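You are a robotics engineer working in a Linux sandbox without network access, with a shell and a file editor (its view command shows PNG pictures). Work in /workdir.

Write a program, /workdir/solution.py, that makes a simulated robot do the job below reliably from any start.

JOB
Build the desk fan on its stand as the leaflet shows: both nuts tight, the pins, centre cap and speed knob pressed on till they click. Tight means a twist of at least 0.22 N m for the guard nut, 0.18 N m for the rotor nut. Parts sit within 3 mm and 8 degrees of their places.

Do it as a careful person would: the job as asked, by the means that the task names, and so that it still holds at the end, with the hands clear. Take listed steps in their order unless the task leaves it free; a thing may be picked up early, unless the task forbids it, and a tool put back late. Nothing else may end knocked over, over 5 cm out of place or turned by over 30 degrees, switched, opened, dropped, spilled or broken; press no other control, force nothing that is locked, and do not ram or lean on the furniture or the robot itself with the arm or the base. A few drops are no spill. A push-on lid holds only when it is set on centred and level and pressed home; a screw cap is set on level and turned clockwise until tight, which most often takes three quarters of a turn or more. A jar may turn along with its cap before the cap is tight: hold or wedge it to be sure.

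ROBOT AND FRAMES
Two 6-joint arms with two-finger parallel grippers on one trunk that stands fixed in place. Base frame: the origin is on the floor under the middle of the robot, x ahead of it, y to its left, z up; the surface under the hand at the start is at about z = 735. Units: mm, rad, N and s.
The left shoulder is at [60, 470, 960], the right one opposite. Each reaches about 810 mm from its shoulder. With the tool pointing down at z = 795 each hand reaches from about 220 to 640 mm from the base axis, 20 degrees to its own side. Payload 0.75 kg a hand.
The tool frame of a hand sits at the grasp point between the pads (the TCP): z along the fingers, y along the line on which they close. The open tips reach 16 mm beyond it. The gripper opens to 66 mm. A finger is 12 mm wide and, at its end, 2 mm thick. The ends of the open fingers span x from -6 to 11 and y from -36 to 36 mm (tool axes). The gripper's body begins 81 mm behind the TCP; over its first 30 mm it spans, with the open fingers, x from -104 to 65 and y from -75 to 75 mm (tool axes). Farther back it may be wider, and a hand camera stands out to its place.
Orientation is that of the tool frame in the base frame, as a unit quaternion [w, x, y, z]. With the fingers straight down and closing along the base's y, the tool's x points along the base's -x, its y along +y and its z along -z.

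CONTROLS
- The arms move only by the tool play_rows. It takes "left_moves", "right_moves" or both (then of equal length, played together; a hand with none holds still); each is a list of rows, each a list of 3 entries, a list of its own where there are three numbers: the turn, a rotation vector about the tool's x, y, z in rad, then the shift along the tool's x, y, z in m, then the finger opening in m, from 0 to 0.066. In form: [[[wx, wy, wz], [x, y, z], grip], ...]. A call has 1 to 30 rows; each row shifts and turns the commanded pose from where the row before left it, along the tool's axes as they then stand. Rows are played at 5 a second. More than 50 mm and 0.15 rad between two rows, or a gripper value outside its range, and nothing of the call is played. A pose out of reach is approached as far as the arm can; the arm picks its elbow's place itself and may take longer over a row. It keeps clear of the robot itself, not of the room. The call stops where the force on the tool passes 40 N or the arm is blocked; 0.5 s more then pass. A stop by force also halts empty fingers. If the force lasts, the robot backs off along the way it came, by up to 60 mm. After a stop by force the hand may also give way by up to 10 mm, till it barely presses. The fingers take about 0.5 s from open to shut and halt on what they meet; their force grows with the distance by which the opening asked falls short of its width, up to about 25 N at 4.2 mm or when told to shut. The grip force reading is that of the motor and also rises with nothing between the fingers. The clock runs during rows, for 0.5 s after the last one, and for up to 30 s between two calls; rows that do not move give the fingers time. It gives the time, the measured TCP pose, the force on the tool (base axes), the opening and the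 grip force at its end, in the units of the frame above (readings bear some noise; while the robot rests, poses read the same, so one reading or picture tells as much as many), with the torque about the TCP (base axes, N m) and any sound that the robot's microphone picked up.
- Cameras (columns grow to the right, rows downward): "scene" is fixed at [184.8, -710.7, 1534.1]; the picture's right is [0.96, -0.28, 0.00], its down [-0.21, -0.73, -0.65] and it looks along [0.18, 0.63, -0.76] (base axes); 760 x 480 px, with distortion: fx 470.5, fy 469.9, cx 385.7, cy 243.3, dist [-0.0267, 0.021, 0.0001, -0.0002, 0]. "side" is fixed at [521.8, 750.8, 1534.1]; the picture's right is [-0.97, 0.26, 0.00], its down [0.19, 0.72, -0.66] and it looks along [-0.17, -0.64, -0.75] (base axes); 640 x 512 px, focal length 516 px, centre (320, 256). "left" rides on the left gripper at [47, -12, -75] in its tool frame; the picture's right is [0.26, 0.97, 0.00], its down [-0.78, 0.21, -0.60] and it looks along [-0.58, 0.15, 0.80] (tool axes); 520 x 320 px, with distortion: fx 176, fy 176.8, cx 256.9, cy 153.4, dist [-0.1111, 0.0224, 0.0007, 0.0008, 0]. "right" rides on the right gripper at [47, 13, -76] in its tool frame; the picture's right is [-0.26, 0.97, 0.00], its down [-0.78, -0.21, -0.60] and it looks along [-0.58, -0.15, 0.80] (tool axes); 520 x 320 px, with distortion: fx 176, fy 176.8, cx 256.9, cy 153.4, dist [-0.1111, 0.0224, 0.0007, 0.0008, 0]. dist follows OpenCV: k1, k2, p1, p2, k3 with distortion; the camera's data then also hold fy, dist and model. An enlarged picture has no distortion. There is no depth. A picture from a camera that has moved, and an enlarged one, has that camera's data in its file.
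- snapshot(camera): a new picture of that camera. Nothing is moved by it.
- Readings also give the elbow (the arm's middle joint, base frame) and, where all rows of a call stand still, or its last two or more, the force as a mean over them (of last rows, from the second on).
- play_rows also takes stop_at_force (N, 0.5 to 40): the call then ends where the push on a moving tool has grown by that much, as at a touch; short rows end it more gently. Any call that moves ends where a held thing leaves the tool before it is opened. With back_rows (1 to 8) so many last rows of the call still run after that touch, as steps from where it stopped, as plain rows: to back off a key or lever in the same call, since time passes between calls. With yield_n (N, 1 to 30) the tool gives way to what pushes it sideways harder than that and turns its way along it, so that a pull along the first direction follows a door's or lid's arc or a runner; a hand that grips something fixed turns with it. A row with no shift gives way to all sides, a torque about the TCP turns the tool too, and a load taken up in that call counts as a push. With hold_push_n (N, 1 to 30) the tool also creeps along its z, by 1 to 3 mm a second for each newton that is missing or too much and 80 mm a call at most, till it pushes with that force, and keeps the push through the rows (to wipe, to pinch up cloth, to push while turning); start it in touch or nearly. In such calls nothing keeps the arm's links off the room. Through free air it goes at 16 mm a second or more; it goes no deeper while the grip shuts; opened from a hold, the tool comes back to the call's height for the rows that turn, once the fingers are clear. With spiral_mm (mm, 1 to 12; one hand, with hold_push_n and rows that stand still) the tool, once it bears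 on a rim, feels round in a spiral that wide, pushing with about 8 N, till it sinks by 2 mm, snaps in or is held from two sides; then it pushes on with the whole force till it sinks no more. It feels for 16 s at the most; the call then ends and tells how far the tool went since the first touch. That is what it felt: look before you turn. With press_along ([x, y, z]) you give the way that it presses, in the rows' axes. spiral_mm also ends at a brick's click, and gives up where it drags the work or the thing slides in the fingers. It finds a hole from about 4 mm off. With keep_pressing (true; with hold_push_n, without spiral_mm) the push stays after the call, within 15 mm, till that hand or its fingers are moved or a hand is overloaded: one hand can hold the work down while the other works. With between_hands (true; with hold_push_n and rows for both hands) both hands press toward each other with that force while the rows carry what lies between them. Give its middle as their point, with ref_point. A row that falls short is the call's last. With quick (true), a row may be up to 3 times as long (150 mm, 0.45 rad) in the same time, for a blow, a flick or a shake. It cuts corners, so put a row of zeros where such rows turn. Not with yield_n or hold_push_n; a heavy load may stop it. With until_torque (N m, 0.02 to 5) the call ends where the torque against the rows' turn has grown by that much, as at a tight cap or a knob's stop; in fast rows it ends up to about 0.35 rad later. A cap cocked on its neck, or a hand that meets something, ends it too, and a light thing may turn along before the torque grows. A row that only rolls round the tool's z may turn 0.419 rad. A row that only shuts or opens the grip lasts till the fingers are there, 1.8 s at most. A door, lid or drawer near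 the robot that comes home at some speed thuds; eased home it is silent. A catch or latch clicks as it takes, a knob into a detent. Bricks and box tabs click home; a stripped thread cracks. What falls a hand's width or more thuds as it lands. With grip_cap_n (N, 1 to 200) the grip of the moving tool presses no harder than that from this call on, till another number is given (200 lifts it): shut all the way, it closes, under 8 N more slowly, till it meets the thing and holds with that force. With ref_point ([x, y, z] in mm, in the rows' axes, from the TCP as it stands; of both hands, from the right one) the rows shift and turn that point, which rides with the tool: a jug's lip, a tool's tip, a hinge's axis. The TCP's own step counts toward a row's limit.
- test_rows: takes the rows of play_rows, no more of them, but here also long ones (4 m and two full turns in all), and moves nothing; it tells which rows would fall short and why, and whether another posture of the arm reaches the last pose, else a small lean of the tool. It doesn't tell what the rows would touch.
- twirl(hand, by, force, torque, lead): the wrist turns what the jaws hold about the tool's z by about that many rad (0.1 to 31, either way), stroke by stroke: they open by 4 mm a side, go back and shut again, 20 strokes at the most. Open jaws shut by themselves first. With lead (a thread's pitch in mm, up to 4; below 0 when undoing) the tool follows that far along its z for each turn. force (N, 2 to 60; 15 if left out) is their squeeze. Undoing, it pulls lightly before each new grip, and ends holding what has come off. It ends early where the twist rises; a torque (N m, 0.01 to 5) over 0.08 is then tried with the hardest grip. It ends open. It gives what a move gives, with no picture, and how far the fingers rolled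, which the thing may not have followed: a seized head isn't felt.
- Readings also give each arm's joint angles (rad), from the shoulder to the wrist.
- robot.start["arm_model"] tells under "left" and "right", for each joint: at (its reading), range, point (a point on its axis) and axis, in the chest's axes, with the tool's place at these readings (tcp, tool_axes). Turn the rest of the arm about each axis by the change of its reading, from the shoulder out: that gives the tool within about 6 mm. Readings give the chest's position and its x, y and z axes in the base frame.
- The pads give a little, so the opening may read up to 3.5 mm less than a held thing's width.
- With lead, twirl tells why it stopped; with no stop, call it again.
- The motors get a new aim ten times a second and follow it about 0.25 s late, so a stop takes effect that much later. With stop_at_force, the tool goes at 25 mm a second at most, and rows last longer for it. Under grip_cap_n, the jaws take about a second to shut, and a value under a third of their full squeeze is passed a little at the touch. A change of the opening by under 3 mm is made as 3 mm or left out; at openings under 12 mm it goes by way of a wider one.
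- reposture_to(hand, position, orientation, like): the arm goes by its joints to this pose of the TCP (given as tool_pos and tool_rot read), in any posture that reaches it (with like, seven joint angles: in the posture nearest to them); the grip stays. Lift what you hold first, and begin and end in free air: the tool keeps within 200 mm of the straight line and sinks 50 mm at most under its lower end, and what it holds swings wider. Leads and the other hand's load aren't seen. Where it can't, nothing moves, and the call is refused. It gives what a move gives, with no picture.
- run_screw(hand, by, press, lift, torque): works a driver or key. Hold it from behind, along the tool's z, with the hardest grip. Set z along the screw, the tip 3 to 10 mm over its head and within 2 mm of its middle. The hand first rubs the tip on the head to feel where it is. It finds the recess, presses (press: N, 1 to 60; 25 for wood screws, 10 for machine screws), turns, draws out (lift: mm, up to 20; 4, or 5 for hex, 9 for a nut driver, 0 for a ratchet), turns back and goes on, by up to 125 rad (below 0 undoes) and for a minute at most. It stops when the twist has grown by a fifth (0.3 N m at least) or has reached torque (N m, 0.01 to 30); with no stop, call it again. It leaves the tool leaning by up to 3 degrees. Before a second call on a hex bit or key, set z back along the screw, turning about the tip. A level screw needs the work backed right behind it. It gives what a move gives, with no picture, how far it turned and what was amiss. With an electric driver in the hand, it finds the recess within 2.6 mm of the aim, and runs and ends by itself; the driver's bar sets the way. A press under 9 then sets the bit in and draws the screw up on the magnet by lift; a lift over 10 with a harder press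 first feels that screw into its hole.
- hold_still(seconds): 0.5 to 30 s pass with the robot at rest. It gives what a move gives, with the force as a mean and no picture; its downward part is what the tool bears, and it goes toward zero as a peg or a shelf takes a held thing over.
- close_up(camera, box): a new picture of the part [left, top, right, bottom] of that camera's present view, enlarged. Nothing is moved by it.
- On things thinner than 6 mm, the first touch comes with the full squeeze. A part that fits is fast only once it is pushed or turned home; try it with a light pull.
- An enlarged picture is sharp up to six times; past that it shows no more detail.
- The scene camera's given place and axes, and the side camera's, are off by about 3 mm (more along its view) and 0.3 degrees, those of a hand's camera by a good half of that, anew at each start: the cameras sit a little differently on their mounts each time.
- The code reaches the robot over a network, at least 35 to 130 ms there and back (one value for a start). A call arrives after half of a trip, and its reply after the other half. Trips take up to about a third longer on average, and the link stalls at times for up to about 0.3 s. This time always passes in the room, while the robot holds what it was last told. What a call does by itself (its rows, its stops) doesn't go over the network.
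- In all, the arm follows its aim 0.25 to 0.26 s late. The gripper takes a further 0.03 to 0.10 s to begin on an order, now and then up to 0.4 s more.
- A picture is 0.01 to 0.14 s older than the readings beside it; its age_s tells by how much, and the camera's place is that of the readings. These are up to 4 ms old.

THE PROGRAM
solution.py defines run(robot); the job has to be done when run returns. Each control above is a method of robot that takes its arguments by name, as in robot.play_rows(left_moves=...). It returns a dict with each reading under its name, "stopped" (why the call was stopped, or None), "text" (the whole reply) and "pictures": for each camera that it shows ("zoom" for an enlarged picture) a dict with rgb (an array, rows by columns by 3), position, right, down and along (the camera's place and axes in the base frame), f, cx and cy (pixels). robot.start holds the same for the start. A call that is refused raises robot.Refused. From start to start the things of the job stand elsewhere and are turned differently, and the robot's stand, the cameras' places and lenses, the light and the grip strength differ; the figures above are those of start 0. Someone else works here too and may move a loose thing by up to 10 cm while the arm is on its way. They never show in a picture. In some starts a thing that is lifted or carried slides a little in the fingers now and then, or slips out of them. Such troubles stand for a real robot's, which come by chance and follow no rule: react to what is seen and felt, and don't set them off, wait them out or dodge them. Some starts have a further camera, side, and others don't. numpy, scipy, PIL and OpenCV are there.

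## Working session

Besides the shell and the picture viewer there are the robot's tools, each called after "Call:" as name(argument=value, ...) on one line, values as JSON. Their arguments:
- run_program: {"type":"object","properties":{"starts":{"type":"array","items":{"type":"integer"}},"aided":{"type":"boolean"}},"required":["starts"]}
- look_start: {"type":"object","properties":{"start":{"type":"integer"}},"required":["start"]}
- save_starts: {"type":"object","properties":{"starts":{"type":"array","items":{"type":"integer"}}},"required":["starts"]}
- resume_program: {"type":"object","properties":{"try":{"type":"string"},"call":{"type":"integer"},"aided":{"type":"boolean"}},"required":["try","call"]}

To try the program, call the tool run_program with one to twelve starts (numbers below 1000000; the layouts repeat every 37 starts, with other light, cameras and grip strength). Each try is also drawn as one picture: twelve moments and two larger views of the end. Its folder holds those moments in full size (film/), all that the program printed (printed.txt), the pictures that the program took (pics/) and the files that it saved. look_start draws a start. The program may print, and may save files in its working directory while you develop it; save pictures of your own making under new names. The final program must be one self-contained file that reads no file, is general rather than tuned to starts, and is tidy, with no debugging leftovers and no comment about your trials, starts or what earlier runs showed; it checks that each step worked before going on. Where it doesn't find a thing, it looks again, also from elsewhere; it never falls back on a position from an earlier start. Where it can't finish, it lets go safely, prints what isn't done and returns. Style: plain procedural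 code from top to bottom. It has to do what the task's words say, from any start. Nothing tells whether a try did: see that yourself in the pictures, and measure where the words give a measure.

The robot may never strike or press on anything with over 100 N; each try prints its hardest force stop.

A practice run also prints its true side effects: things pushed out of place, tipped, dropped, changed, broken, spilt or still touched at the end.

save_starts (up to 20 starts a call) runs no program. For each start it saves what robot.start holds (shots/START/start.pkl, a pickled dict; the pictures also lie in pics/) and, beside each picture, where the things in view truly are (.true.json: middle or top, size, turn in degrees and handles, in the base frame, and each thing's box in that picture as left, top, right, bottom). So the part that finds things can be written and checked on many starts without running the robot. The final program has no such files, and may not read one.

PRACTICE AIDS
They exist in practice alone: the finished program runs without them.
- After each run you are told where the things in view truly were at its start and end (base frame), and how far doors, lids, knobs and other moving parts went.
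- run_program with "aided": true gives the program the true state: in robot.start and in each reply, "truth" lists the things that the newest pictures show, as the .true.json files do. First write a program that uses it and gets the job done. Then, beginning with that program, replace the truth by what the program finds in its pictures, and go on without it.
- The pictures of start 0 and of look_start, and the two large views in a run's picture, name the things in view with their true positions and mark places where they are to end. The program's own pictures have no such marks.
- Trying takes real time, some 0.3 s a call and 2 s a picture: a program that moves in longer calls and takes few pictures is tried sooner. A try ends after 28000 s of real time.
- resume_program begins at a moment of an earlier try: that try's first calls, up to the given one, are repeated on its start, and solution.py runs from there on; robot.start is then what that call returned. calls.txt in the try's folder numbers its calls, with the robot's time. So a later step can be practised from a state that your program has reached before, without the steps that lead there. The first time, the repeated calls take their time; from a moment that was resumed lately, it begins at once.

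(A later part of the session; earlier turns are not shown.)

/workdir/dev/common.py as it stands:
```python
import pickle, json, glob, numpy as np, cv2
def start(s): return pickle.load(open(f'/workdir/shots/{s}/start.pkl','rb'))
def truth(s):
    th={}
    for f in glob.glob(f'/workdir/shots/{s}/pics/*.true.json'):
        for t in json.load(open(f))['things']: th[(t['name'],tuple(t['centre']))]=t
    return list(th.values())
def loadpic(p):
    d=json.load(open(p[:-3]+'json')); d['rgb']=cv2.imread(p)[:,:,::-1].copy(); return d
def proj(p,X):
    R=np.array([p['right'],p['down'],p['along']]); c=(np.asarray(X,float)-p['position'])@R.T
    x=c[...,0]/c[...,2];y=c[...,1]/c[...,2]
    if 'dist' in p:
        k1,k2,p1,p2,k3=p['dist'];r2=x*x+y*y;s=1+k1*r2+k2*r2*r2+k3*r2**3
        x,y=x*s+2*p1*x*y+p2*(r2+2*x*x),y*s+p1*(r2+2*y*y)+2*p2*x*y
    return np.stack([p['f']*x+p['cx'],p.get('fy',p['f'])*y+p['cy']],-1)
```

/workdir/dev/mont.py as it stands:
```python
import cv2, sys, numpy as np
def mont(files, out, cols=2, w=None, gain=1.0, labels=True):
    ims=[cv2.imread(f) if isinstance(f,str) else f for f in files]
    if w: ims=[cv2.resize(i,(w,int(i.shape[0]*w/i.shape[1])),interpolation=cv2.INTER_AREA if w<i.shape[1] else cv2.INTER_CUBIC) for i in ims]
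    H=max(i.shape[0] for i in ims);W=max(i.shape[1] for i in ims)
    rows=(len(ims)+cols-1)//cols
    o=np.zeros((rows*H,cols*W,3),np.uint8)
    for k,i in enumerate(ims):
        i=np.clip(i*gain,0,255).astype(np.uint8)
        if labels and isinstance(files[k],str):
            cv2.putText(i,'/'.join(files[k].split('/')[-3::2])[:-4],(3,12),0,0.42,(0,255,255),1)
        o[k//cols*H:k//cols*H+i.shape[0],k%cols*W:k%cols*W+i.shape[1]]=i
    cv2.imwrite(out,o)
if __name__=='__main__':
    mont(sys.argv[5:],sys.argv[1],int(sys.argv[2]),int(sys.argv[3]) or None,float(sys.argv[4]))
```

View /workdir/view/a.png

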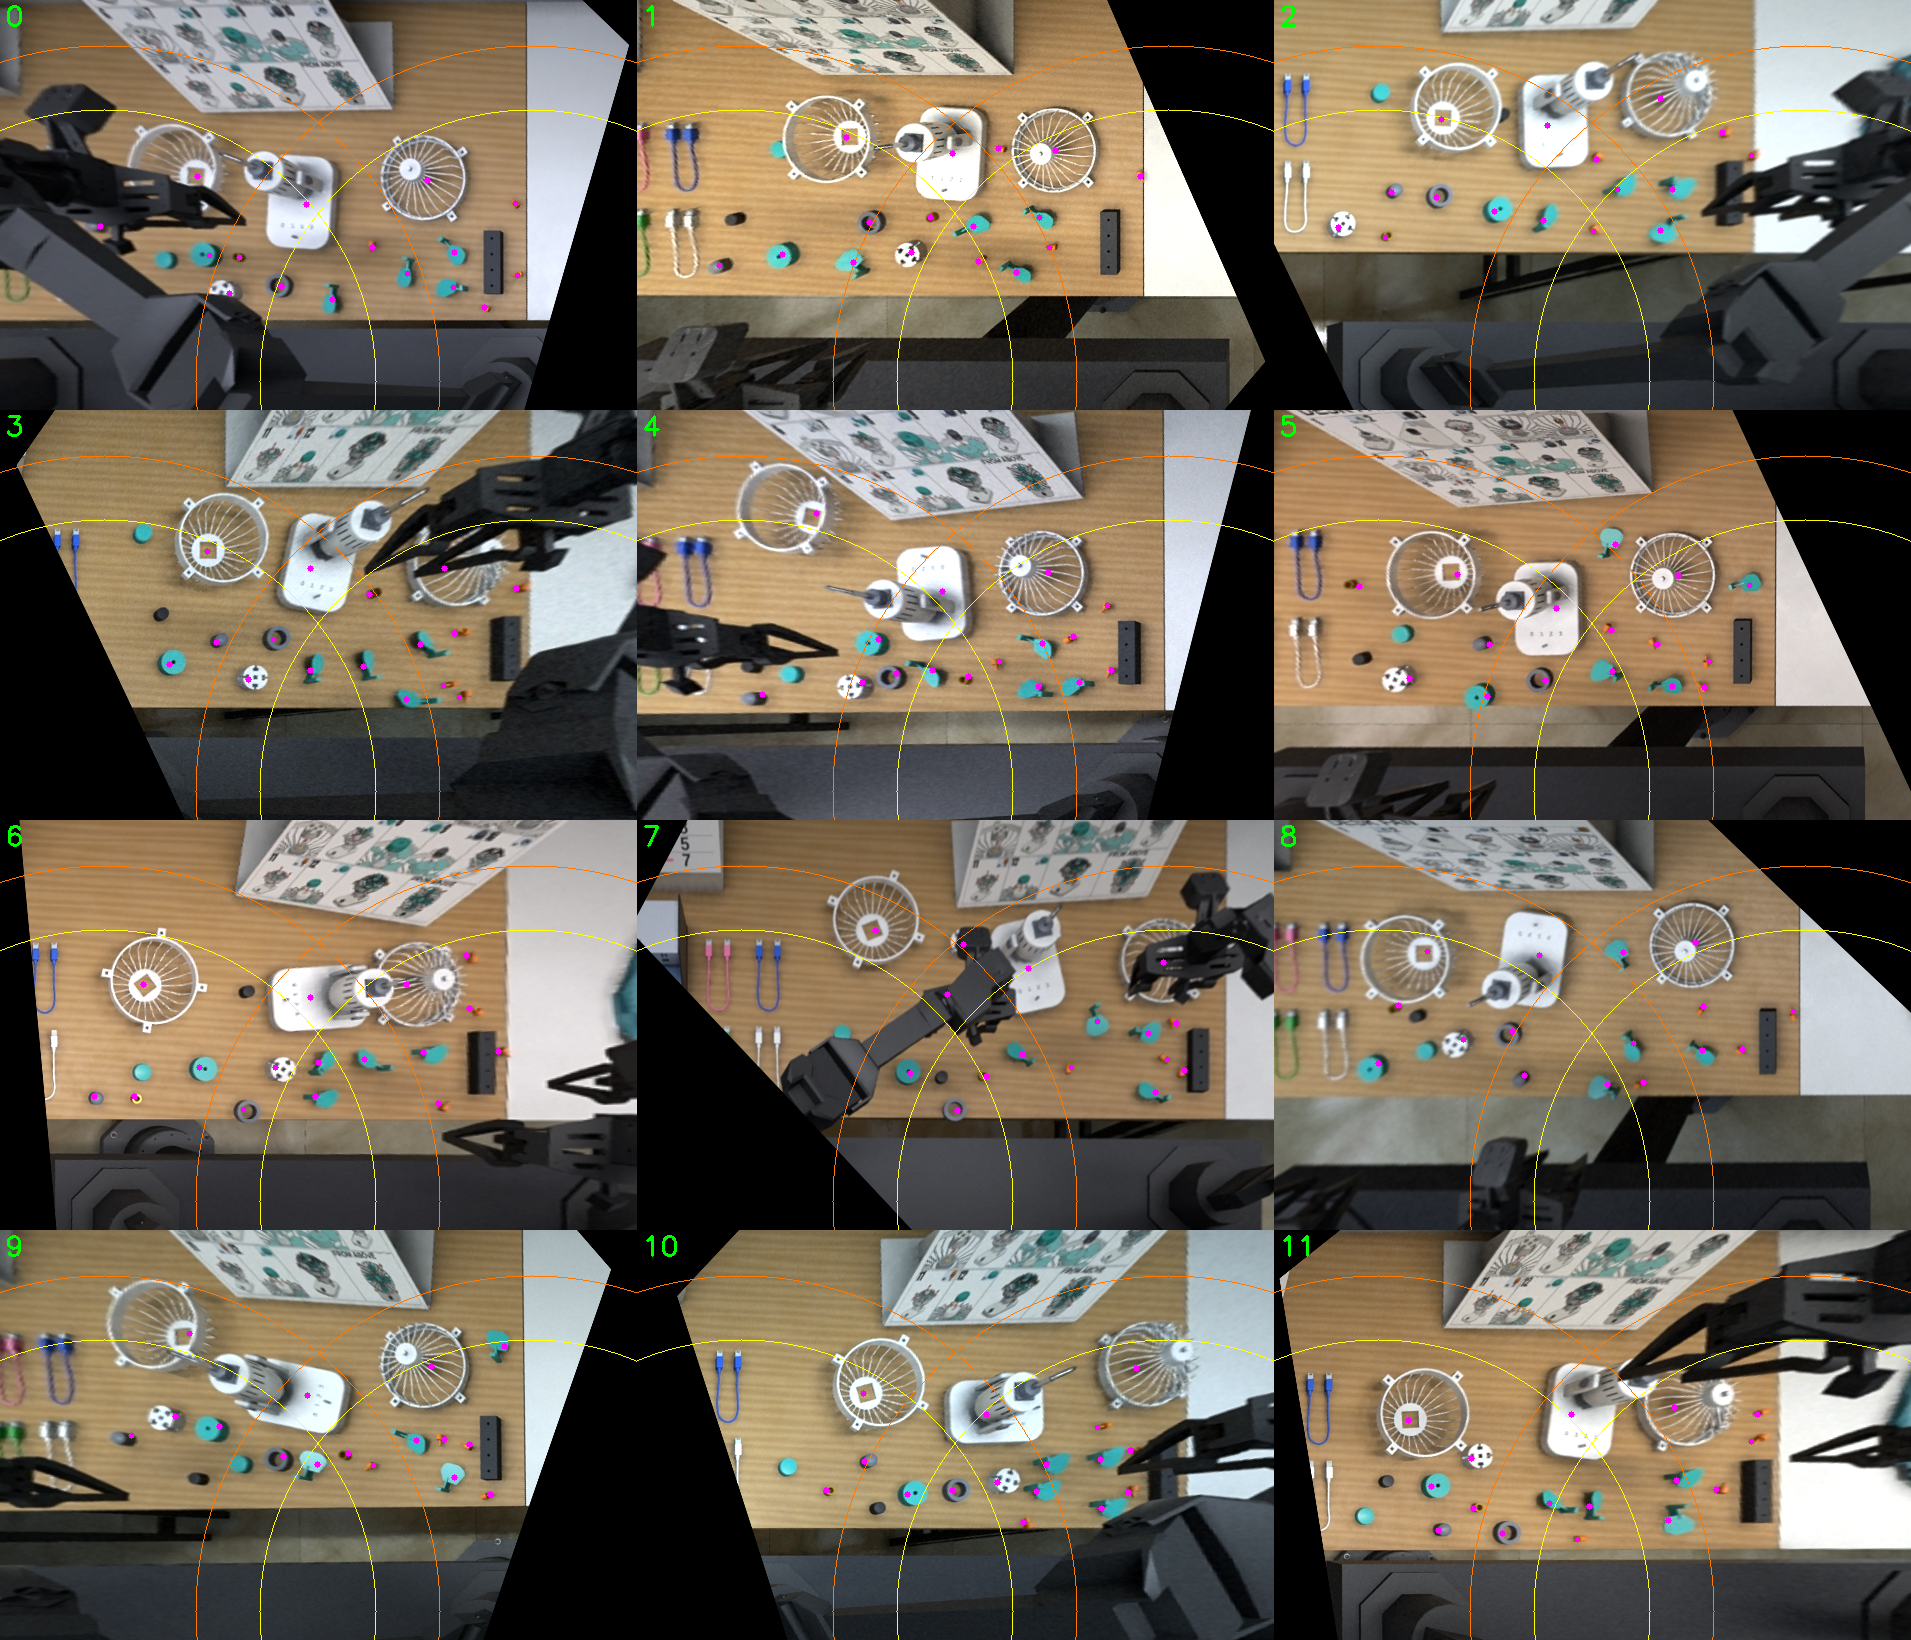

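View /workdir/view/b.png

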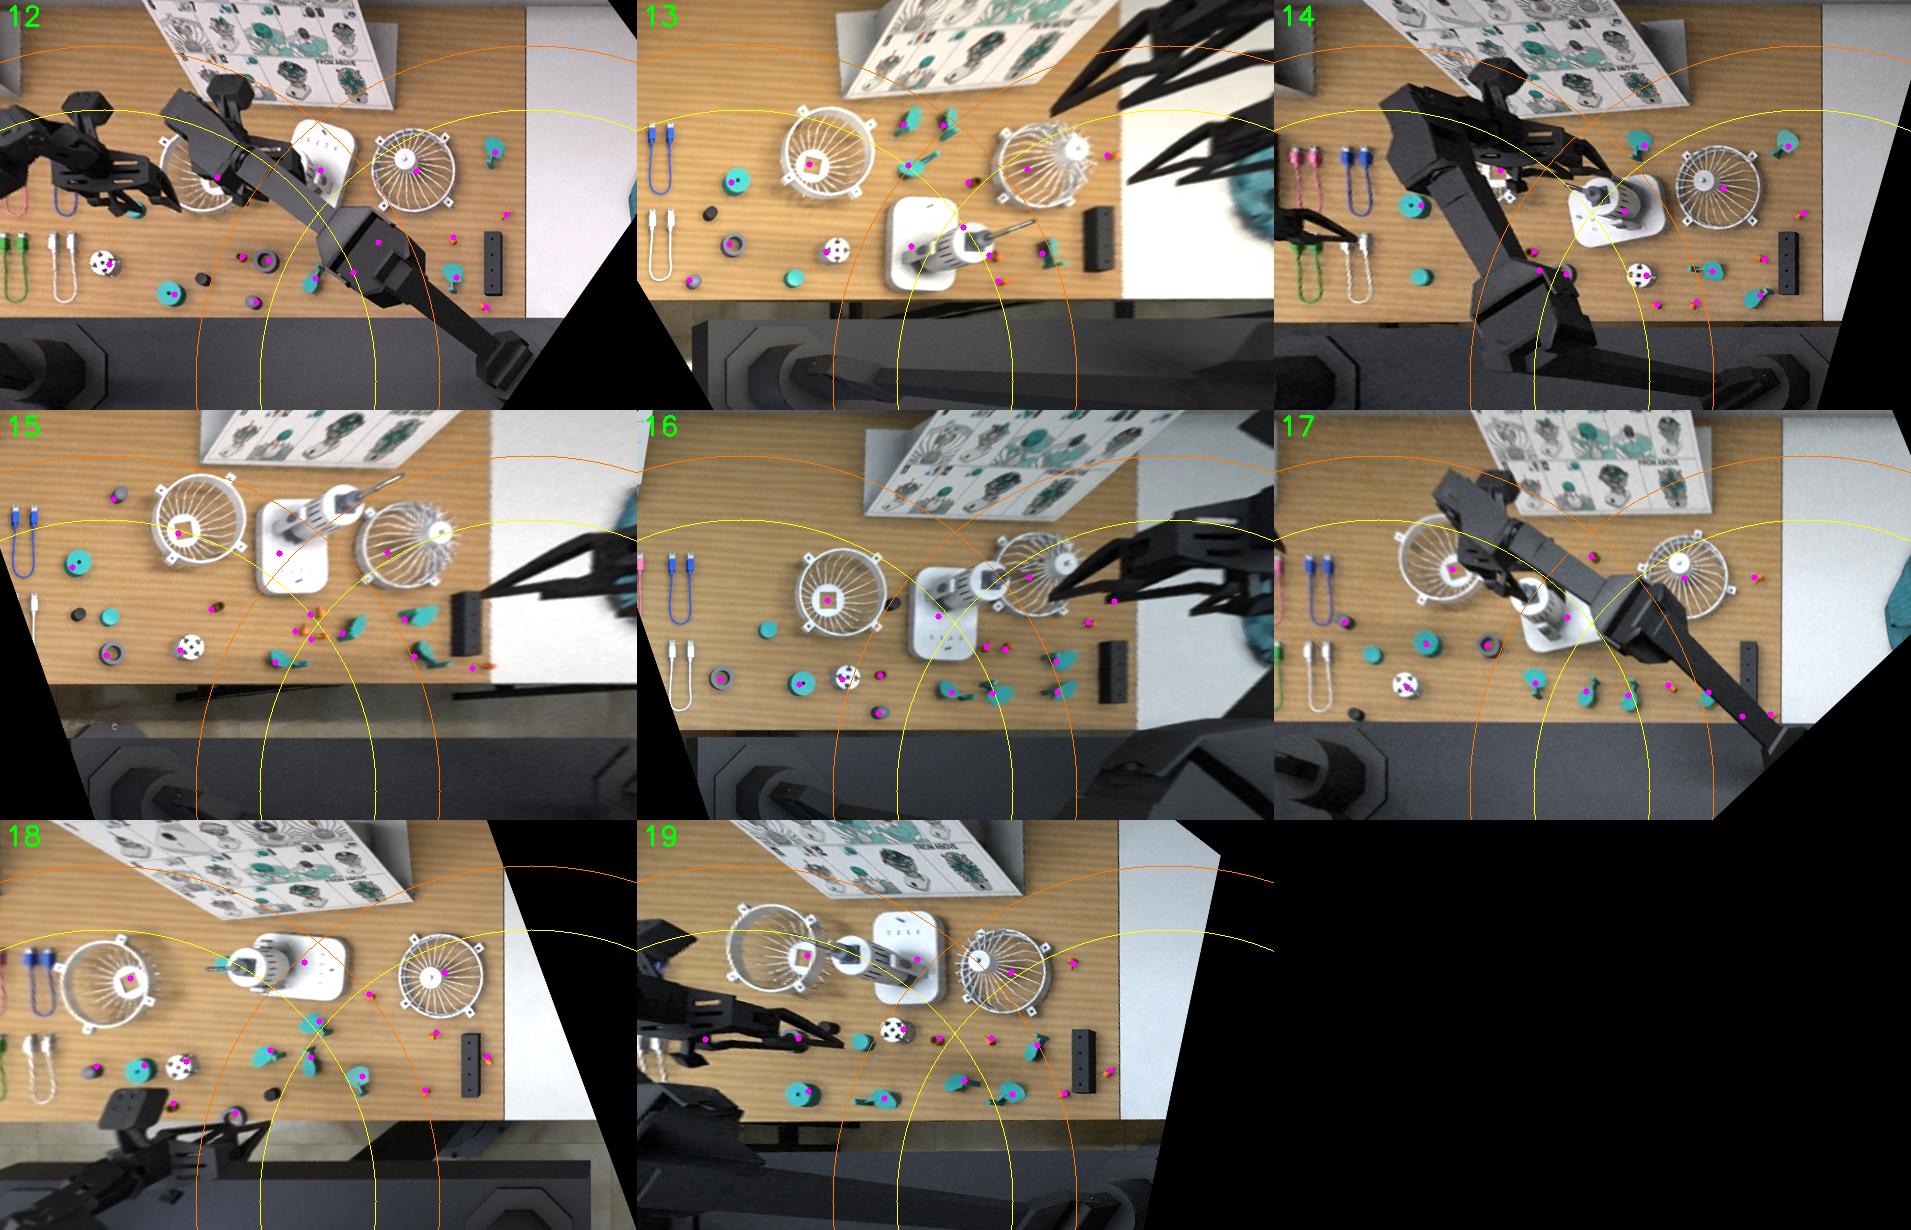

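```bash
cd /workdir; cat > solution.py <<'EOF'
import numpy as np, time
from scipy.spatial.transform import Rotation as Ro
np.set_printoptions(precision=2,suppress=True,linewidth=200)
def pose(r,h):
    q=r[h+'_tool_rot']; T=np.eye(4); T[:3,:3]=Ro.from_quat([q[1],q[2],q[3],q[0]]).as_matrix(); T[:3,3]=r[h+'_tool_pos']; return T
def rows(A,B,g,step=30,rot=0.12):
    D=np.linalg.inv(A)@B; w=Ro.from_matrix(D[:3,:3]).as_rotvec()
    n=int(max(1,np.ceil(np.linalg.norm(D[:3,3])/step),np.ceil(np.linalg.norm(w)/rot)))
    out=[]
    for i in range(n):
        R=Ro.from_rotvec(w*i/n).as_matrix()
        out.append([list(w/n),list(R.T@D[:3,3]/n/1000),g])
    return out
def down(p,yaw=0,tilt=0):
    T=np.eye(4); T[:3,:3]=Ro.from_euler('ZY',[yaw,180-tilt],degrees=True).as_matrix(); T[:3,3]=p; return T
def run(robot):
    r=robot.start
    C=pose(r,'left')
    def go(B,extra=0,**k):
        nonlocal C,r
        t=time.time()
        r=robot.play_rows(left_moves=rows(C,B,0.066,**k)+[[[0,0,0],[0,0,0],0.066]]*extra); C=B.copy()
        M=pose(r,'left')
        print('%.1f'%r['time'],'cmd',B[:3,3],'err',M[:3,3]-B[:3,3],np.degrees(Ro.from_matrix(M[:3,:3]@B[:3,:3].T).as_rotvec()),'q',r['left_joint angles'],'F',r['left_force'],list(r['pictures']),'%.2f'%(time.time()-t))
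    go(down([400,150,980]))
    print(r['text'])
    go(C);go(C,5)
    for d in ([1,0,0],)*6+([-1,0,0],)*8+([0,1,0],)*6+([0,-1,0],)*8+([0,0,-1],)*6+([0,0,1],)*10:
        B=C.copy();B[:3,3]+=d;go(B)
    go(down([450,60,960]))
    for i in range(3):
        t=time.time();r=robot.snapshot(camera='left');print(time.time()-t,r['time'])
    t=time.time();r=robot.close_up(camera='left',box=[130,0,390,160]);print(time.time()-t,r['text'])
    r=robot.close_up(camera='left',box=[0,0,520,320]);print(r['text'],{k:v for k,v in r['pictures']['zoom'].items() if k!='rgb'})
    r=robot.close_up(camera='left',box=[200,60,320,300]);print(r['text'],r['pictures']['zoom']['rgb'].shape)
    go(down([330,150,900],-30))
    go(down([330,150,800],-30))
    go(down([330,150,900],-30))
    go(down([330,150,900],-30,30))
    go(down([330,400,900],0,0))
EOF
```

```text
(no output)
```

Call:
run_program(starts=[0], aided=true)

```text
start 0: the program crashed; ended at 39 s after 49 calls; force stops 0; side effects: none; picture: runs/004_start0/film.png
truly, at the start (base frame, mm): fan stand middle [450.0, 25.0, 818.0], turned -94.0 degrees; rear guard middle [512.0, 266.0, 757.0], turned -5.0 degrees; brass spacer middle [333.0, 172.0, 740.0], turned -119.0 degrees; rotor hub middle [255.0, 195.0, 744.0], turned -121.0 degrees; fan blade middle [299.0, -197.0, 748.0], turned 170.0 degrees; fan blade middle [242.0, -32.0, 748.0], turned 174.0 degrees; fan blade middle [267.0, -298.0, 748.0], turned 94.0 degrees; fan blade middle [345.0, -300.0, 748.0], turned -135.0 degrees; hub cover middle [338.0, 239.0, 742.0], turned 80.0 degrees; front guard middle [502.0, -240.0, 768.0], turned 81.0 degrees; guard nut middle [270.0, 80.0, 741.0], turned -67.0 degrees; rotor nut middle [401.0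, 478.0, 745.0], turned -86.0 degrees; guard pin middle [356.0, -120.0, 742.0], turned -12.0 degrees; guard pin middle [294.0, -439.0, 742.0], turned -80.0 degrees; guard pin middle [223.0, -367.0, 742.0], turned -114.0 degrees; guard pin middle [453.0, -434.0, 742.0], turned -142.0 degrees
truly, at the end (base frame, mm): fan stand middle [450.0, 25.0, 818.0], turned -94.0 degrees; rear guard middle [512.0, 266.0, 757.0], turned -5.0 degrees; brass spacer middle [333.0, 172.0, 740.0], turned -119.0 degrees; rotor hub middle [255.0, 195.0, 744.0], turned -121.0 degrees; fan blade middle [299.0, -197.0, 748.0], turned 170.0 degrees; fan blade middle [242.0, -32.0, 748.0], turned 174.0 degrees; fan blade middle [267.0, -298.0, 748.0], turned 94.0 degrees; fan blade middle [345.0, -300.0, 748.0], turned -135.0 degrees; hub cover middle [338.0, 239.0, 742.0], turned 80.0 degrees; front guard middle [502.0, -240.0, 768.0], turned 81.0 degrees; guard nut middle [270.0, 80.0, 741.0], turned -67.0 degrees; rotor nut middle [401.0, 478.0, 745.0], turned -86.0 degrees; guard pin middle [356.0, -120.0, 742.0], turned -12.0 degrees; guard pin middle [294.0, -439.0, 742.0], turned -80.0 degrees; guard pin middle [223.0, -367.0, 742.0], turned -114.0 degrees; guard pin middle [453.0, -434.0, 742.0], turned -142.0 degrees
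.003, 1.452, 0.757] F [-1.1, 1.3, 0.7] [] 0.75
28.4 cmd [398. 148. 976.] err [0.8 1.4 0.7] [0.11 0.34 0.11] q [0.757, 0.393, 0.0, 1.304, 0.003, 1.45, 0.757] F [-1.0, 0.3, 1.0] [] 0.48
29.2 cmd [398. 148. 975.] err [1.1 1.1 1.7] [-0.    0.23  0.11] q [0.757, 0.393, 0.0, 1.304, 0.003, 1.449, 0.757] F [-2.5, 2.5, 0.6] [] 0.45
29.9 cmd [398. 148. 974.] err [1.3 0.  2.5] [-0.11  0.11  0.11] q [0.757, 0.393, 0.0, 1.304, 0.003, 1.443, 0.759] F [1.0, -1.2, 3.3] [] 0.47
30.7 cmd [398. 148. 975.] err [ 1.3 -0.1  1.4] [-0.11  0.11  0.11] q [0.757, 0.394, 0.0, 1.304, 0.003, 1.443, 0.759] F [-1.8, 2.3, 0.3] [] 0.46
31.4 cmd [398. 148. 976.] err [1.1 0.1 0.4] [-0.11  0.11  0.11] q [0.757, 0.394, 0.0, 1.304, 0.003, 1.445, 0.759] F [-3.9, 4.3, -2.8] [] 0.47
32.2 cmd [398. 148. 977.] err [ 1.1  0.  -0.6] [-0.11  0.11  0.11] q [0.757, 0.394, 0.0, 1.304, 0.003, 1.445, 0.759] F [-4.0, 3.7, -1.5] [] 0.46
32.9 cmd [398. 148. 978.] err [ 0.6  0.6 -1.4] [0.11 0.34 0.11] q [0.757, 0.394, 0.0, 1.304, 0.003, 1.45, 0.759] F [-5.6, 6.0, -2.8] [] 0.68
33.7 cmd [398. 148. 979.] err [ 0.3  0.7 -1.8] [0.11 0.34 0.11] q [0.757, 0.394, 0.0, 1.302, 0.003, 1.454, 0.759] F [-5.4, 6.2, -2.5] [] 0.47
34.5 cmd [398. 148. 980.] err [ 0.4  0.6 -2.7] [0.11 0.34 0.11] q [0.757, 0.394, 0.0, 1.3, 0.003, 1.454, 0.759] F [-4.4, 4.9, -2.7] [] 0.50
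35.2 cmd [398. 148. 981.] err [ 0.   1.  -3.2] [0.23 0.46 0.11] q [0.757, 0.394, 0.0, 1.299, 0.003, 1.457, 0.759] F [-4.5, 4.1, -3.2] [] 0.49
36.0 cmd [398. 148. 982.] err [-0.3  1.2 -3.7] [0.34 0.57 0.11] q [0.757, 0.394, 0.0, 1.297, 0.003, 1.461, 0.759] F [-6.2, 6.0, -3.3] [] 0.45
36.7 cmd [398. 148. 983.] err [-0.3  1.4 -4.6] [0.34 0.57 0.11] q [0.757, 0.394, 0.0, 1.297, 0.003, 1.463, 0.759] F [-3.6, 4.1, -3.7] [] 0.48
37.5 cmd [398. 148. 984.] err [-0.5  1.6 -5.1] [0.34 0.57 0.11] q [0.757, 0.394, 0.0, 1.295, 0.003, 1.466, 0.759] F [-4.0, 4.0, -3.9] [] 0.52
38.8 cmd [450.  60. 960.] err [ 0.9  0.6 -2. ] [0.11 0.34 0.  ] q [0.808, 0.909, 0.0, 0.461, 0.003, 1.778, 0.806] F [-10.7, 11.2, -4.0] [] 1.11
Traceback (most recent call last):
  File "solution.py", line 32, in run
    t=time.time();r=robot.snapshot(camera='left');print(time.time()-t,r['time'])
                                                                      ~^^^^^^^^
KeyError: 'time'
```

```bash
cd /workdir; cat runs/004_start0/printed.txt | cut -c1-260; ls runs/004_start0/pics | head -30;  ls runs/004_start0/pics | wc -l
```

```text
1.6 cmd [400. 150. 980.] err [-2.3  1.4  0.3] [0.34 0.46 0.23] q [0.756, 0.387, 0.0, 1.302, 0.002, 1.464, 0.757] F [-7.5, 5.3, -1.2] [] 1.01
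time: 1.6
left_tool_pos: [397.7, 151.4, 980.3]
left_tool_rot: [-0.004, -0.002, 1.0, 0.003]
left_force: [-7.5, 5.3, -1.2]
left_torque: [0.22, 0.14, 0.0]
left_grip_width: 66.1
left_gripper_force: 0.1
left_joint angles: [0.756, 0.387, 0.0, 1.302, 0.002, 1.464, 0.757]
left_elbow: [183.0, 354.0, 1215.0]
right_tool_pos: [336.0, -106.8, 1022.4]
right_tool_rot: [-0.004, -0.003, 1.0, -0.005]
right_force: [-2.9, -4.1, -3.2]
right_torque: [0.24, -0.11, 0.01]
right_grip_width: 66.1
right_gripper_force: 0.1
right_joint angles: [0.92, 0.351, 0.0, 1.216, 0.002, 1.588, 0.915]
right_elbow: [156.1, -343.2, 1220.9]
left joints allow a turn about the tool's z of: [3.665, -2.269]
chest position: [-0.1, -0.2, 959.9]
chest axes: [[1.0, 0.0, 0.0], [0.0, 1.0, 0.0], [0.0, 0.0, 1.0]]
2.4 cmd [400. 150. 980.] err [-2.   1.1  0.3] [0.34 0.46 0.23] q [0.756, 0.389, 0.0, 1.3, 0.002, 1.464, 0.757] F [-6.1, 6.9, -1.2] [] 0.48
4.2 cmd [400. 150. 980.] err [-1.7  0.8  0.5] [0.34 0.46 0.23] q [0.756, 0.389, 0.0, 1.299, 0.002, 1.463, 0.757] F [-5.6, 5.4, -1.5] [] 0.97
4.9 cmd [401. 150. 980.] err [-2.4  0.8  0.1] [0.34 0.34 0.11] q [0.756, 0.391, 0.0, 1.297, 0.002, 1.463, 0.756] F [-6.9, 6.0, -1.7] [] 0.45
5.7 cmd [402. 150. 980.] err [-2.2 -0.2  0.6] [0.11 0.34 0.11] q [0.756, 0.393, 0.0, 1.292, 0.002, 1.463, 0.756] F [-7.9, 7.4, -2.4] [] 0.46
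6.5 cmd [403. 150. 980.] err [-2.3 -0.8  0.4] [0.11 0.34 0.11] q [0.754, 0.396, 0.0, 1.286, 0.002, 1.463, 0.754] F [-8.3, 6.8, -2.8] [] 0.84
7.3 cmd [404. 150. 980.] err [-2.7 -0.4  0.1] [0.11 0.23 0.11] q [0.752, 0.396, 0.0, 1.286, 0.002, 1.463, 0.754] F [-6.1, 5.9, -1.2] [] 0.51
8.0 cmd [405. 150. 980.] err [-2.3  0.1  0.1] [-0.    0.23  0.11] q [0.75, 0.4, 0.0, 1.283, 0.002, 1.463, 0.75] F [-8.1, 7.7, -2.3] [] 0.55
8.8 cmd [406. 150. 980.] err [-2.3  0.1  1.1] [-0.    0.11  0.11] q [0.749, 0.4, 0.0, 1.279, 0.002, 1.464, 0.749] F [-8.0, 7.9, -3.0] [] 0.54
9.5 cmd [405. 150. 980.] err [-1.2  0.1  1.2] [-0.    0.11  0.11] q [0.749, 0.4, 0.0, 1.279, 0.002, 1.464, 0.749] F [-7.4, 6.9, -2.7] [] 0.51
10.3 cmd [404. 150. 980.] err [-0.2  0.   1.2] [-0.    0.11  0.11] q [0.749, 0.4, 0.0, 1.279, 0.002, 1.464, 0.749] F [-3.7, 3.7, -1.5] [] 0.53
11.1 cmd [403. 150. 980.] err [0.8 0.  1.2] [-0.    0.11  0.11] q [0.749, 0.4, 0.0, 1.279, 0.002, 1.464, 0.749] F [-2.1, 2.3, -0.8] [] 0.54
11.8 cmd [402. 150. 980.] err [1.8 0.  1.2] [-0.    0.11  0.11] q [0.749, 0.4, 0.0, 1.278, 0.002, 1.464, 0.749] F [-1.8, 1.8, -0.3] [] 0.79
12.6 cmd [401. 150. 980.] err [2.8 0.  1.2] [-0.    0.11  0.11] q [0.749, 0.4, 0.0, 1.279, 0.002, 1.464, 0.75] F [2.5, -2.0, 2.4] [] 0.54
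13.3 cmd [400. 150. 980.] err [ 1.5 -0.6 -0.4] [0.23 0.34 0.11] q [0.752, 0.4, 0.0, 1.285, 0.003, 1.464, 0.754] F [5.2, -4.2, 3.5] [] 0.52
14.1 cmd [399. 150. 980.] err [ 2.3 -0.6 -0.5] [0.23 0.34 0.11] q [0.752, 0.4, 0.0, 1.285, 0.003, 1.464, 0.754] F [4.7, -4.5, 2.4] [] 0.52
14.8 cmd [398. 150. 980.] err [ 2.4  0.3 -3.4] [0.34 0.57 0.11] q [0.752, 0.4, 0.0, 1.295, 0.003, 1.459, 0.754] F [6.8, -6.1, 2.6] [] 0.53
15.6 cmd [398. 151. 980.] err [ 2.1 -0.3 -4.2] [0.34 0.57 0.11] q [0.752, 0.4, 0.0, 1.297, 0.003, 1.459, 0.754] F [8.5, -6.8, 1.3] [] 0.53
16.3 cmd [398. 152. 980.] err [ 1.4 -0.9 -5.3] [0.46 0.69 0.11] q [0.752, 0.4, 0.0, 1.302, 0.003, 1.457, 0.754] F [8.7, -7.9, 1.6] [] 0.46
17.1 cmd [398. 153. 980.] err [ 1.1 -1.2 -6.7] [0.57 0.8  0.11] q [0.752, 0.4, 0.0, 1.307, 0.003, 1.456, 0.754] F [9.1, -9.5, 2.0] [] 0.74
17.8 cmd [398. 154. 980.] err [ 0.6 -2.2 -7.8] [0.69 0.92 0.11] q [0.752, 0.398, 0.0, 1.311, 0.003, 1.452, 0.754] F [9.7, -7.9, 1.0] [] 0.53
18.6 cmd [398. 155. 980.] err [ 0.7 -1.6 -8. ] [0.69 0.92 0.11] q [0.75, 0.396, 0.0, 1.316, 0.003, 1.45, 0.75] F [9.3, -10.1, 1.1] [] 0.46
19.3 cmd [398. 156. 980.] err [ 0.5 -2.3 -7.9] [0.69 0.92 0.11] q [0.75, 0.394, 0.0, 1.318, 0.003, 1.45, 0.75] F [9.5, -8.5, 1.1] [] 0.47
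20.1 cmd [398. 155. 980.] err [ 0.5 -1.2 -7.9] [0.69 0.92 0.11] q [0.75, 0.394, 0.0, 1.318, 0.003, 1.45, 0.75] F [9.1, -9.9, 1.0] [] 0.50
20.8 cmd [398. 154. 980.] err [ 0.5 -0.2 -7.8] [0.69 0.92 0.11] q [0.75, 0.394, 0.0, 1.318, 0.003, 1.45, 0.75] F [3.3, -2.3, -1.9] [] 0.51
21.6 cmd [398. 153. 980.] err [ 0.5  0.7 -7.6] [0.57 0.92 0.11] q [0.75, 0.394, 0.0, 1.318, 0.003, 1.45, 0.75] F [0.0, 0.8, -1.9] [] 0.49
22.4 cmd [398. 152. 980.] err [ 0.5  1.5 -7.2] [0.57 0.92 0.23] q [0.75, 0.393, 0.0, 1.318, 0.003, 1.45, 0.752] F [-1.7, 1.6, -3.8] [] 0.75
23.1 cmd [398. 151. 980.] err [ 0.4  1.4 -6.2] [0.46 0.69 0.11] q [0.752, 0.393, 0.0, 1.314, 0.003, 1.45, 0.754] F [-2.9, 3.4, -4.1] [] 0.50
23.9 cmd [398. 150. 980.] err [ 0.6  2.2 -5.8] [0.46 0.69 0.11] q [0.752, 0.393, 0.0, 1.312, 0.003, 1.45, 0.754] F [-3.1, 3.0, -4.3] [] 0.50
24.6 cmd [398. 149. 980.] err [ 0.2  1.1 -3.7] [0.34 0.46 0.11] q [0.756, 0.393, 0.0, 1.306, 0.003, 1.452, 0.757] F [-4.8, 4.6, -4.1] [] 0.51
25.4 cmd [398. 148. 980.] err [ 0.2  2.  -3.5] [0.34 0.46 0.11] q [0.756, 0.393, 0.0, 1.306, 0.003, 1.454, 0.757] F [-5.2, 4.6, -2.7] [] 0.49
26.1 cmd [398. 148. 979.] err [ 0.3  1.9 -2.4] [0.34 0.46 0.11] q [0.756, 0.393, 0.0, 1.306, 0.003, 1.454, 0.757] F [-4.1, 3.7, -3.3] [] 0.51
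26.9 cmd [398. 148. 978.] err [ 0.3  1.8 -1.3] [0.23 0.46 0.11] q [0.756, 0.393, 0.0, 1.304, 0.003, 1.454, 0.757] F [-2.8, 2.6, -1.0] [] 0.52
27.6 cmd [398. 148. 977.] err [ 0.5  1.6 -0.2] [0.23 0.34 0.11] q [0.756, 0.393, 0.0, 1.304, 0.003, 1.452, 0.757] F [-1.1, 1.3, 0.7] [] 0.75
28.4 cmd [398. 148. 976.] err [0.8 1.4 0.7] [0.11 0.34 0.11] q [0.757, 0.393, 0.0, 1.304, 0.003, 1.45, 0.757] F [-1.0, 0.3, 1.0] [] 0.48
29.2 cmd [398. 148. 975.] err [1.1 1.1 1.7] [-0.    0.23  0.11] q [0.757, 0.393, 0.0, 1.304, 0.003, 1.449, 0.757] F [-2.5, 2.5, 0.6] [] 0.45
29.9 cmd [398. 148. 974.] err [1.3 0.  2.5] [-0.11  0.11  0.11] q [0.757, 0.393, 0.0, 1.304, 0.003, 1.443, 0.759] F [1.0, -1.2, 3.3] [] 0.47
30.7 cmd [398. 148. 975.] err [ 1.3 -0.1  1.4] [-0.11  0.11  0.11] q [0.757, 0.394, 0.0, 1.304, 0.003, 1.443, 0.759] F [-1.8, 2.3, 0.3] [] 0.46
31.4 cmd [398. 148. 976.] err [1.1 0.1 0.4] [-0.11  0.11  0.11] q [0.757, 0.394, 0.0, 1.304, 0.003, 1.445, 0.759] F [-3.9, 4.3, -2.8] [] 0.47
32.2 cmd [398. 148. 977.] err [ 1.1  0.  -0.6] [-0.11  0.11  0.11] q [0.757, 0.394, 0.0, 1.304, 0.003, 1.445, 0.759] F [-4.0, 3.7, -1.5] [] 0.46
32.9 cmd [398. 148. 978.] err [ 0.6  0.6 -1.4] [0.11 0.34 0.11] q [0.757, 0.394, 0.0, 1.304, 0.003, 1.45, 0.759] F [-5.6, 6.0, -2.8] [] 0.68
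33.7 cmd [398. 148. 979.] err [ 0.3  0.7 -1.8] [0.11 0.34 0.11] q [0.757, 0.394, 0.0, 1.302, 0.003, 1.454, 0.759] F [-5.4, 6.2, -2.5] [] 0.47
34.5 cmd [398. 148. 980.] err [ 0.4  0.6 -2.7] [0.11 0.34 0.11] q [0.757, 0.394, 0.0, 1.3, 0.003, 1.454, 0.759] F [-4.4, 4.9, -2.7] [] 0.50
35.2 cmd [398. 148. 981.] err [ 0.   1.  -3.2] [0.23 0.46 0.11] q [0.757, 0.394, 0.0, 1.299, 0.003, 1.457, 0.759] F [-4.5, 4.1, -3.2] [] 0.49
36.0 cmd [398. 148. 982.] err [-0.3  1.2 -3.7] [0.34 0.57 0.11] q [0.757, 0.394, 0.0, 1.297, 0.003, 1.461, 0.759] F [-6.2, 6.0, -3.3] [] 0.45
36.7 cmd [398. 148. 983.] err [-0.3  1.4 -4.6] [0.34 0.57 0.11] q [0.757, 0.394, 0.0, 1.297, 0.003, 1.463, 0.759] F [-3.6, 4.1, -3.7] [] 0.48
37.5 cmd [398. 148. 984.] err [-0.5  1.6 -5.1] [0.34 0.57 0.11] q [0.757, 0.394, 0.0, 1.295, 0.003, 1.466, 0.759] F [-4.0, 4.0, -3.9] [] 0.52
38.8 cmd [450.  60. 960.] err [ 0.9  0.6 -2. ] [0.11 0.34 0.  ] q [0.808, 0.909, 0.0, 0.461, 0.003, 1.778, 0.806] F [-10.7, 11.2, -4.0] [] 1.11
Traceback (most recent call last):
  File "solution.py", line 32, in run
    t=time.time();r=robot.snapshot(camera='left');print(time.time()-t,r['time'])
                                                                      ~^^^^^^^^
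KeyError: 'time'
000_left.json
000_left.png
000_right.json
000_right.png
000_scene.json
000_scene.png
000_side.json
000_side.png
056_left.json
056_left.png
10
```

```bash
cd /workdir
cat > solution.py <<'EOF'
import numpy as np, time, pickle
from scipy.spatial.transform import Rotation as Ro
np.set_printoptions(precision=2,suppress=True,linewidth=200)
def pose(r,h):
    q=r[h+'_tool_rot']; T=np.eye(4); T[:3,:3]=Ro.from_quat([q[1],q[2],q[3],q[0]]).as_matrix(); T[:3,3]=r[h+'_tool_pos']; return T
def rows(A,B,g,step=30,rot=0.12):
    D=np.linalg.inv(A)@B; w=Ro.from_matrix(D[:3,:3]).as_rotvec()
    n=int(max(1,np.ceil(np.linalg.norm(D[:3,3])/step),np.ceil(np.linalg.norm(w)/rot)))
    out=[]
    for i in range(n):
        R=Ro.from_rotvec(w*i/n).as_matrix()
        out.append([list(w/n),list(R.T@D[:3,3]/n/1000),g])
    return out
def down(p,yaw=0,tilt=0):
    T=np.eye(4); T[:3,:3]=Ro.from_euler('ZY',[yaw,180-tilt],degrees=True).as_matrix(); T[:3,3]=p; return T
def run(robot):
    r=robot.start
    C={h:pose(r,h) for h in ('left','right')}
    def go(h,B,g=0.066):
        rr=rows(C[h],B,g)+[[[0,0,0],[0,0,0],g]]
        for i in range(0,len(rr),30): r=robot.play_rows(**{h+'_moves':rr[i:i+30]})
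        C[h]=B.copy()
        if r['stopped']: print(r['stopped'])
    def shot(h,box,tag):
        t=time.time();r=robot.close_up(camera=h,box=box);print(tag,h,box,r['text'],r['pictures']['zoom']['rgb'].shape,'%.1f'%(time.time()-t))
    go('right',down([300,-420,950],0))
    go('left',down([330,250,900],-30))
    robot.snapshot(camera='left')
    shot('left',[0,0,520,320],'full')
    shot('left',[130,0,390,160],'half')
    go('left',down([338,239,775],-30))
    robot.snapshot(camera='left')
    shot('left',[130,20,390,180],'cover')
    shot('left',[200,20,300,200],'cover')
    for i,(cam,b) in enumerate((('side',[260,200,420,350]),('scene',[280,60,440,200]))): shot(cam,b,'hand')
    go('left',down([338,239,800],-30),0.0)
    robot.snapshot(camera='left')
    shot('left',[170,60,330,160],'closed')
    go('left',down([338,239,960],-30),0.066)
    go('left',down([480,40,930],-45,15))
    robot.snapshot(camera='left')
    shot('left',[130,20,390,180],'stand')
EOF
```

```text
(no output)
```

Call:
run_program(starts=[0], aided=true)

```text
start 0: the program ran to its end; ended at 14 s after 18 calls; force stops 0; side effects: none; picture: runs/005_start0/film.png
truly, at the start (base frame, mm): fan stand middle [450.0, 25.0, 818.0], turned -94.0 degrees; rear guard middle [512.0, 266.0, 757.0], turned -5.0 degrees; brass spacer middle [333.0, 172.0, 740.0], turned -119.0 degrees; rotor hub middle [255.0, 195.0, 744.0], turned -121.0 degrees; fan blade middle [299.0, -197.0, 748.0], turned 170.0 degrees; fan blade middle [242.0, -32.0, 748.0], turned 174.0 degrees; fan blade middle [267.0, -298.0, 748.0], turned 94.0 degrees; fan blade middle [345.0, -300.0, 748.0], turned -135.0 degrees; hub cover middle [338.0, 239.0, 742.0], turned 80.0 degrees; front guard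 middle [502.0, -240.0, 768.0], turned 81.0 degrees; guard nut middle [270.0, 80.0, 741.0], turned -67.0 degrees; rotor nut middle [401.0, 478.0, 745.0], turned -86.0 degrees; guard pin middle [356.0, -120.0, 742.0], turned -12.0 degrees; guard pin middle [294.0, -439.0, 742.0], turned -80.0 degrees; guard pin middle [223.0, -367.0, 742.0], turned -114.0 degrees; guard pin middle [453.0, -434.0, 742.0], turned -142.0 degrees
truly, at the end (base frame, mm): fan stand middle [450.0, 25.0, 818.0], turned -94.0 degrees; rear guard middle [512.0, 266.0, 757.0], turned -5.0 degrees; brass spacer middle [333.0, 172.0, 740.0], turned -119.0 degrees; rotor hub middle [255.0, 195.0, 744.0], turned -121.0 degrees; fan blade middle [299.0, -197.0, 748.0], turned 170.0 degrees; fan blade middle [242.0, -32.0, 748.0], turned 174.0 degrees; fan blade middle [267.0, -298.0, 748.0], turned 94.0 degrees; fan blade middle [345.0, -300.0, 748.0], turned -135.0 degrees; hub cover middle [338.0, 239.0, 742.0], turned 80.0 degrees; front guard middle [502.0, -240.0, 768.0], turned 81.0 degrees; guard nut middle [270.0, 80.0, 741.0], turned -67.0 degrees; rotor nut middle [401.0, 478.0, 745.0], turned -86.0 degrees; guard pin middle [356.0, -120.0, 742.0], turned -12.0 degrees; guard pin middle [294.0, -439.0, 742.0], turned -80.0 degrees; guard pin middle [223.0, -367.0, 742.0], turned -114.0 degrees; guard pin middle [453.0, -434.0, 742.0], turned -142.0 degrees
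full left [0, 0, 520, 320] 0.87 times; it has an f, cx and cy of its own (321, 520, 3) 0.3
half left [130, 0, 390, 160] 1.75 times; it has an f, cx and cy of its own (321, 520, 3) 0.3
cover left [130, 20, 390, 180] 1.77 times; it has an f, cx and cy of its own (321, 520, 3) 0.3
cover left [200, 20, 300, 200] 1.68 times; it has an f, cx and cy of its own (321, 520, 3) 0.2
hand side [260, 200, 420, 350] 3.41 times; it has an f, cx and cy of its own (512, 640, 3) 0.5
hand scene [280, 60, 440, 200] 3.40 times; it has an f, cx and cy of its own (479, 760, 3) 0.5
closed left [170, 60, 330, 160] 3.04 times; it has an f, cx and cy of its own (321, 520, 3) 0.3
stand left [130, 20, 390, 180] 1.77 times; it has an f, cx and cy of its own (321, 520, 3) 0.3
```

```bash
cd /workdir; ls runs/005_start0/pics | grep png | tr '\n' ' '; python3 dev/mont.py view/a.png 3 600 1.3 $(ls runs/005_start0/pics/*.png | grep -v /000_); cat runs/005_start0/pics/*zoom.json | head -c 1500
```

```text
000_left.png 000_right.png 000_scene.png 000_side.png 004_left.png 005_zoom.png 006_zoom.png 008_left.png 009_zoom.png 010_zoom.png 011_zoom.png 012_zoom.png 014_left.png 015_zoom.png 019_left.png 020_zoom.png {"position": [282.3, 263.5, 979.2], "right": [0.2599, 0.9656, -0.0073], "down": [0.7695, -0.2024, 0.6058], "along": [0.5835, -0.163, -0.7956], "f": 152.5, "cx": 258.2, "cy": 155.2, "age_s": 0.03}{"position": [282.3, 263.5, 979.1], "right": [0.2599, 0.9656, -0.0072], "down": [0.7697, -0.2026, 0.6055], "along": [0.5832, -0.1628, -0.7958], "f": 308.0, "cx": 254.3, "cy": 307.4, "age_s": 0.046}{"position": [292.6, 252.0, 856.5], "right": [0.2591, 0.9658, -0.0061], "down": [0.7722, -0.2034, 0.6019], "along": [0.5801, -0.1607, -0.7985], "f": 312.1, "cx": 254.0, "cy": 268.5, "age_s": 0.024}{"position": [292.6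, 252.0, 856.5], "right": [0.2592, 0.9658, -0.0061], "down": [0.7722, -0.2034, 0.6019], "along": [0.5801, -0.1607, -0.7985], "f": 295.8, "cx": 272.9, "cy": 241.4, "age_s": 0.041}{"position": [521.8, 750.8, 1534.1], "right": [-0.9668, 0.2557, 0.0], "down": [0.1913, 0.7235, -0.6633], "along": [-0.1696, -0.6412, -0.7484], "f": 1761.6, "cx": 251.7, "cy": 191.1, "age_s": 0.093}{"position": [184.8, -710.7, 1534.1], "right": [0.9611, -0.276, 0.0], "down": [-0.2091, -0.7282, -0.6527], "along": [0.1802, 0.6273, -0.7576], "f": 1598.1, "cx": 467.6, "cy": 626.3, "age_s": 0.048}{"position": [288.8, 253.6, 872.4], "right": [0.2606, 0.9655, 0.0051], "down": [0.7831, -0.2145, 0.5838], "along": [0.5647, -0.1482, -0.812], "f": 535.0, "cx": 283.7, "cy": 300.5, "age_s": 0.049}{"position": [425.4, 78.3, 991.9], "right": [0.5047, 0.8608, -0.0658], "down": [0.5688, -0.2742, 0.7754], "along": [0.6495, -
```

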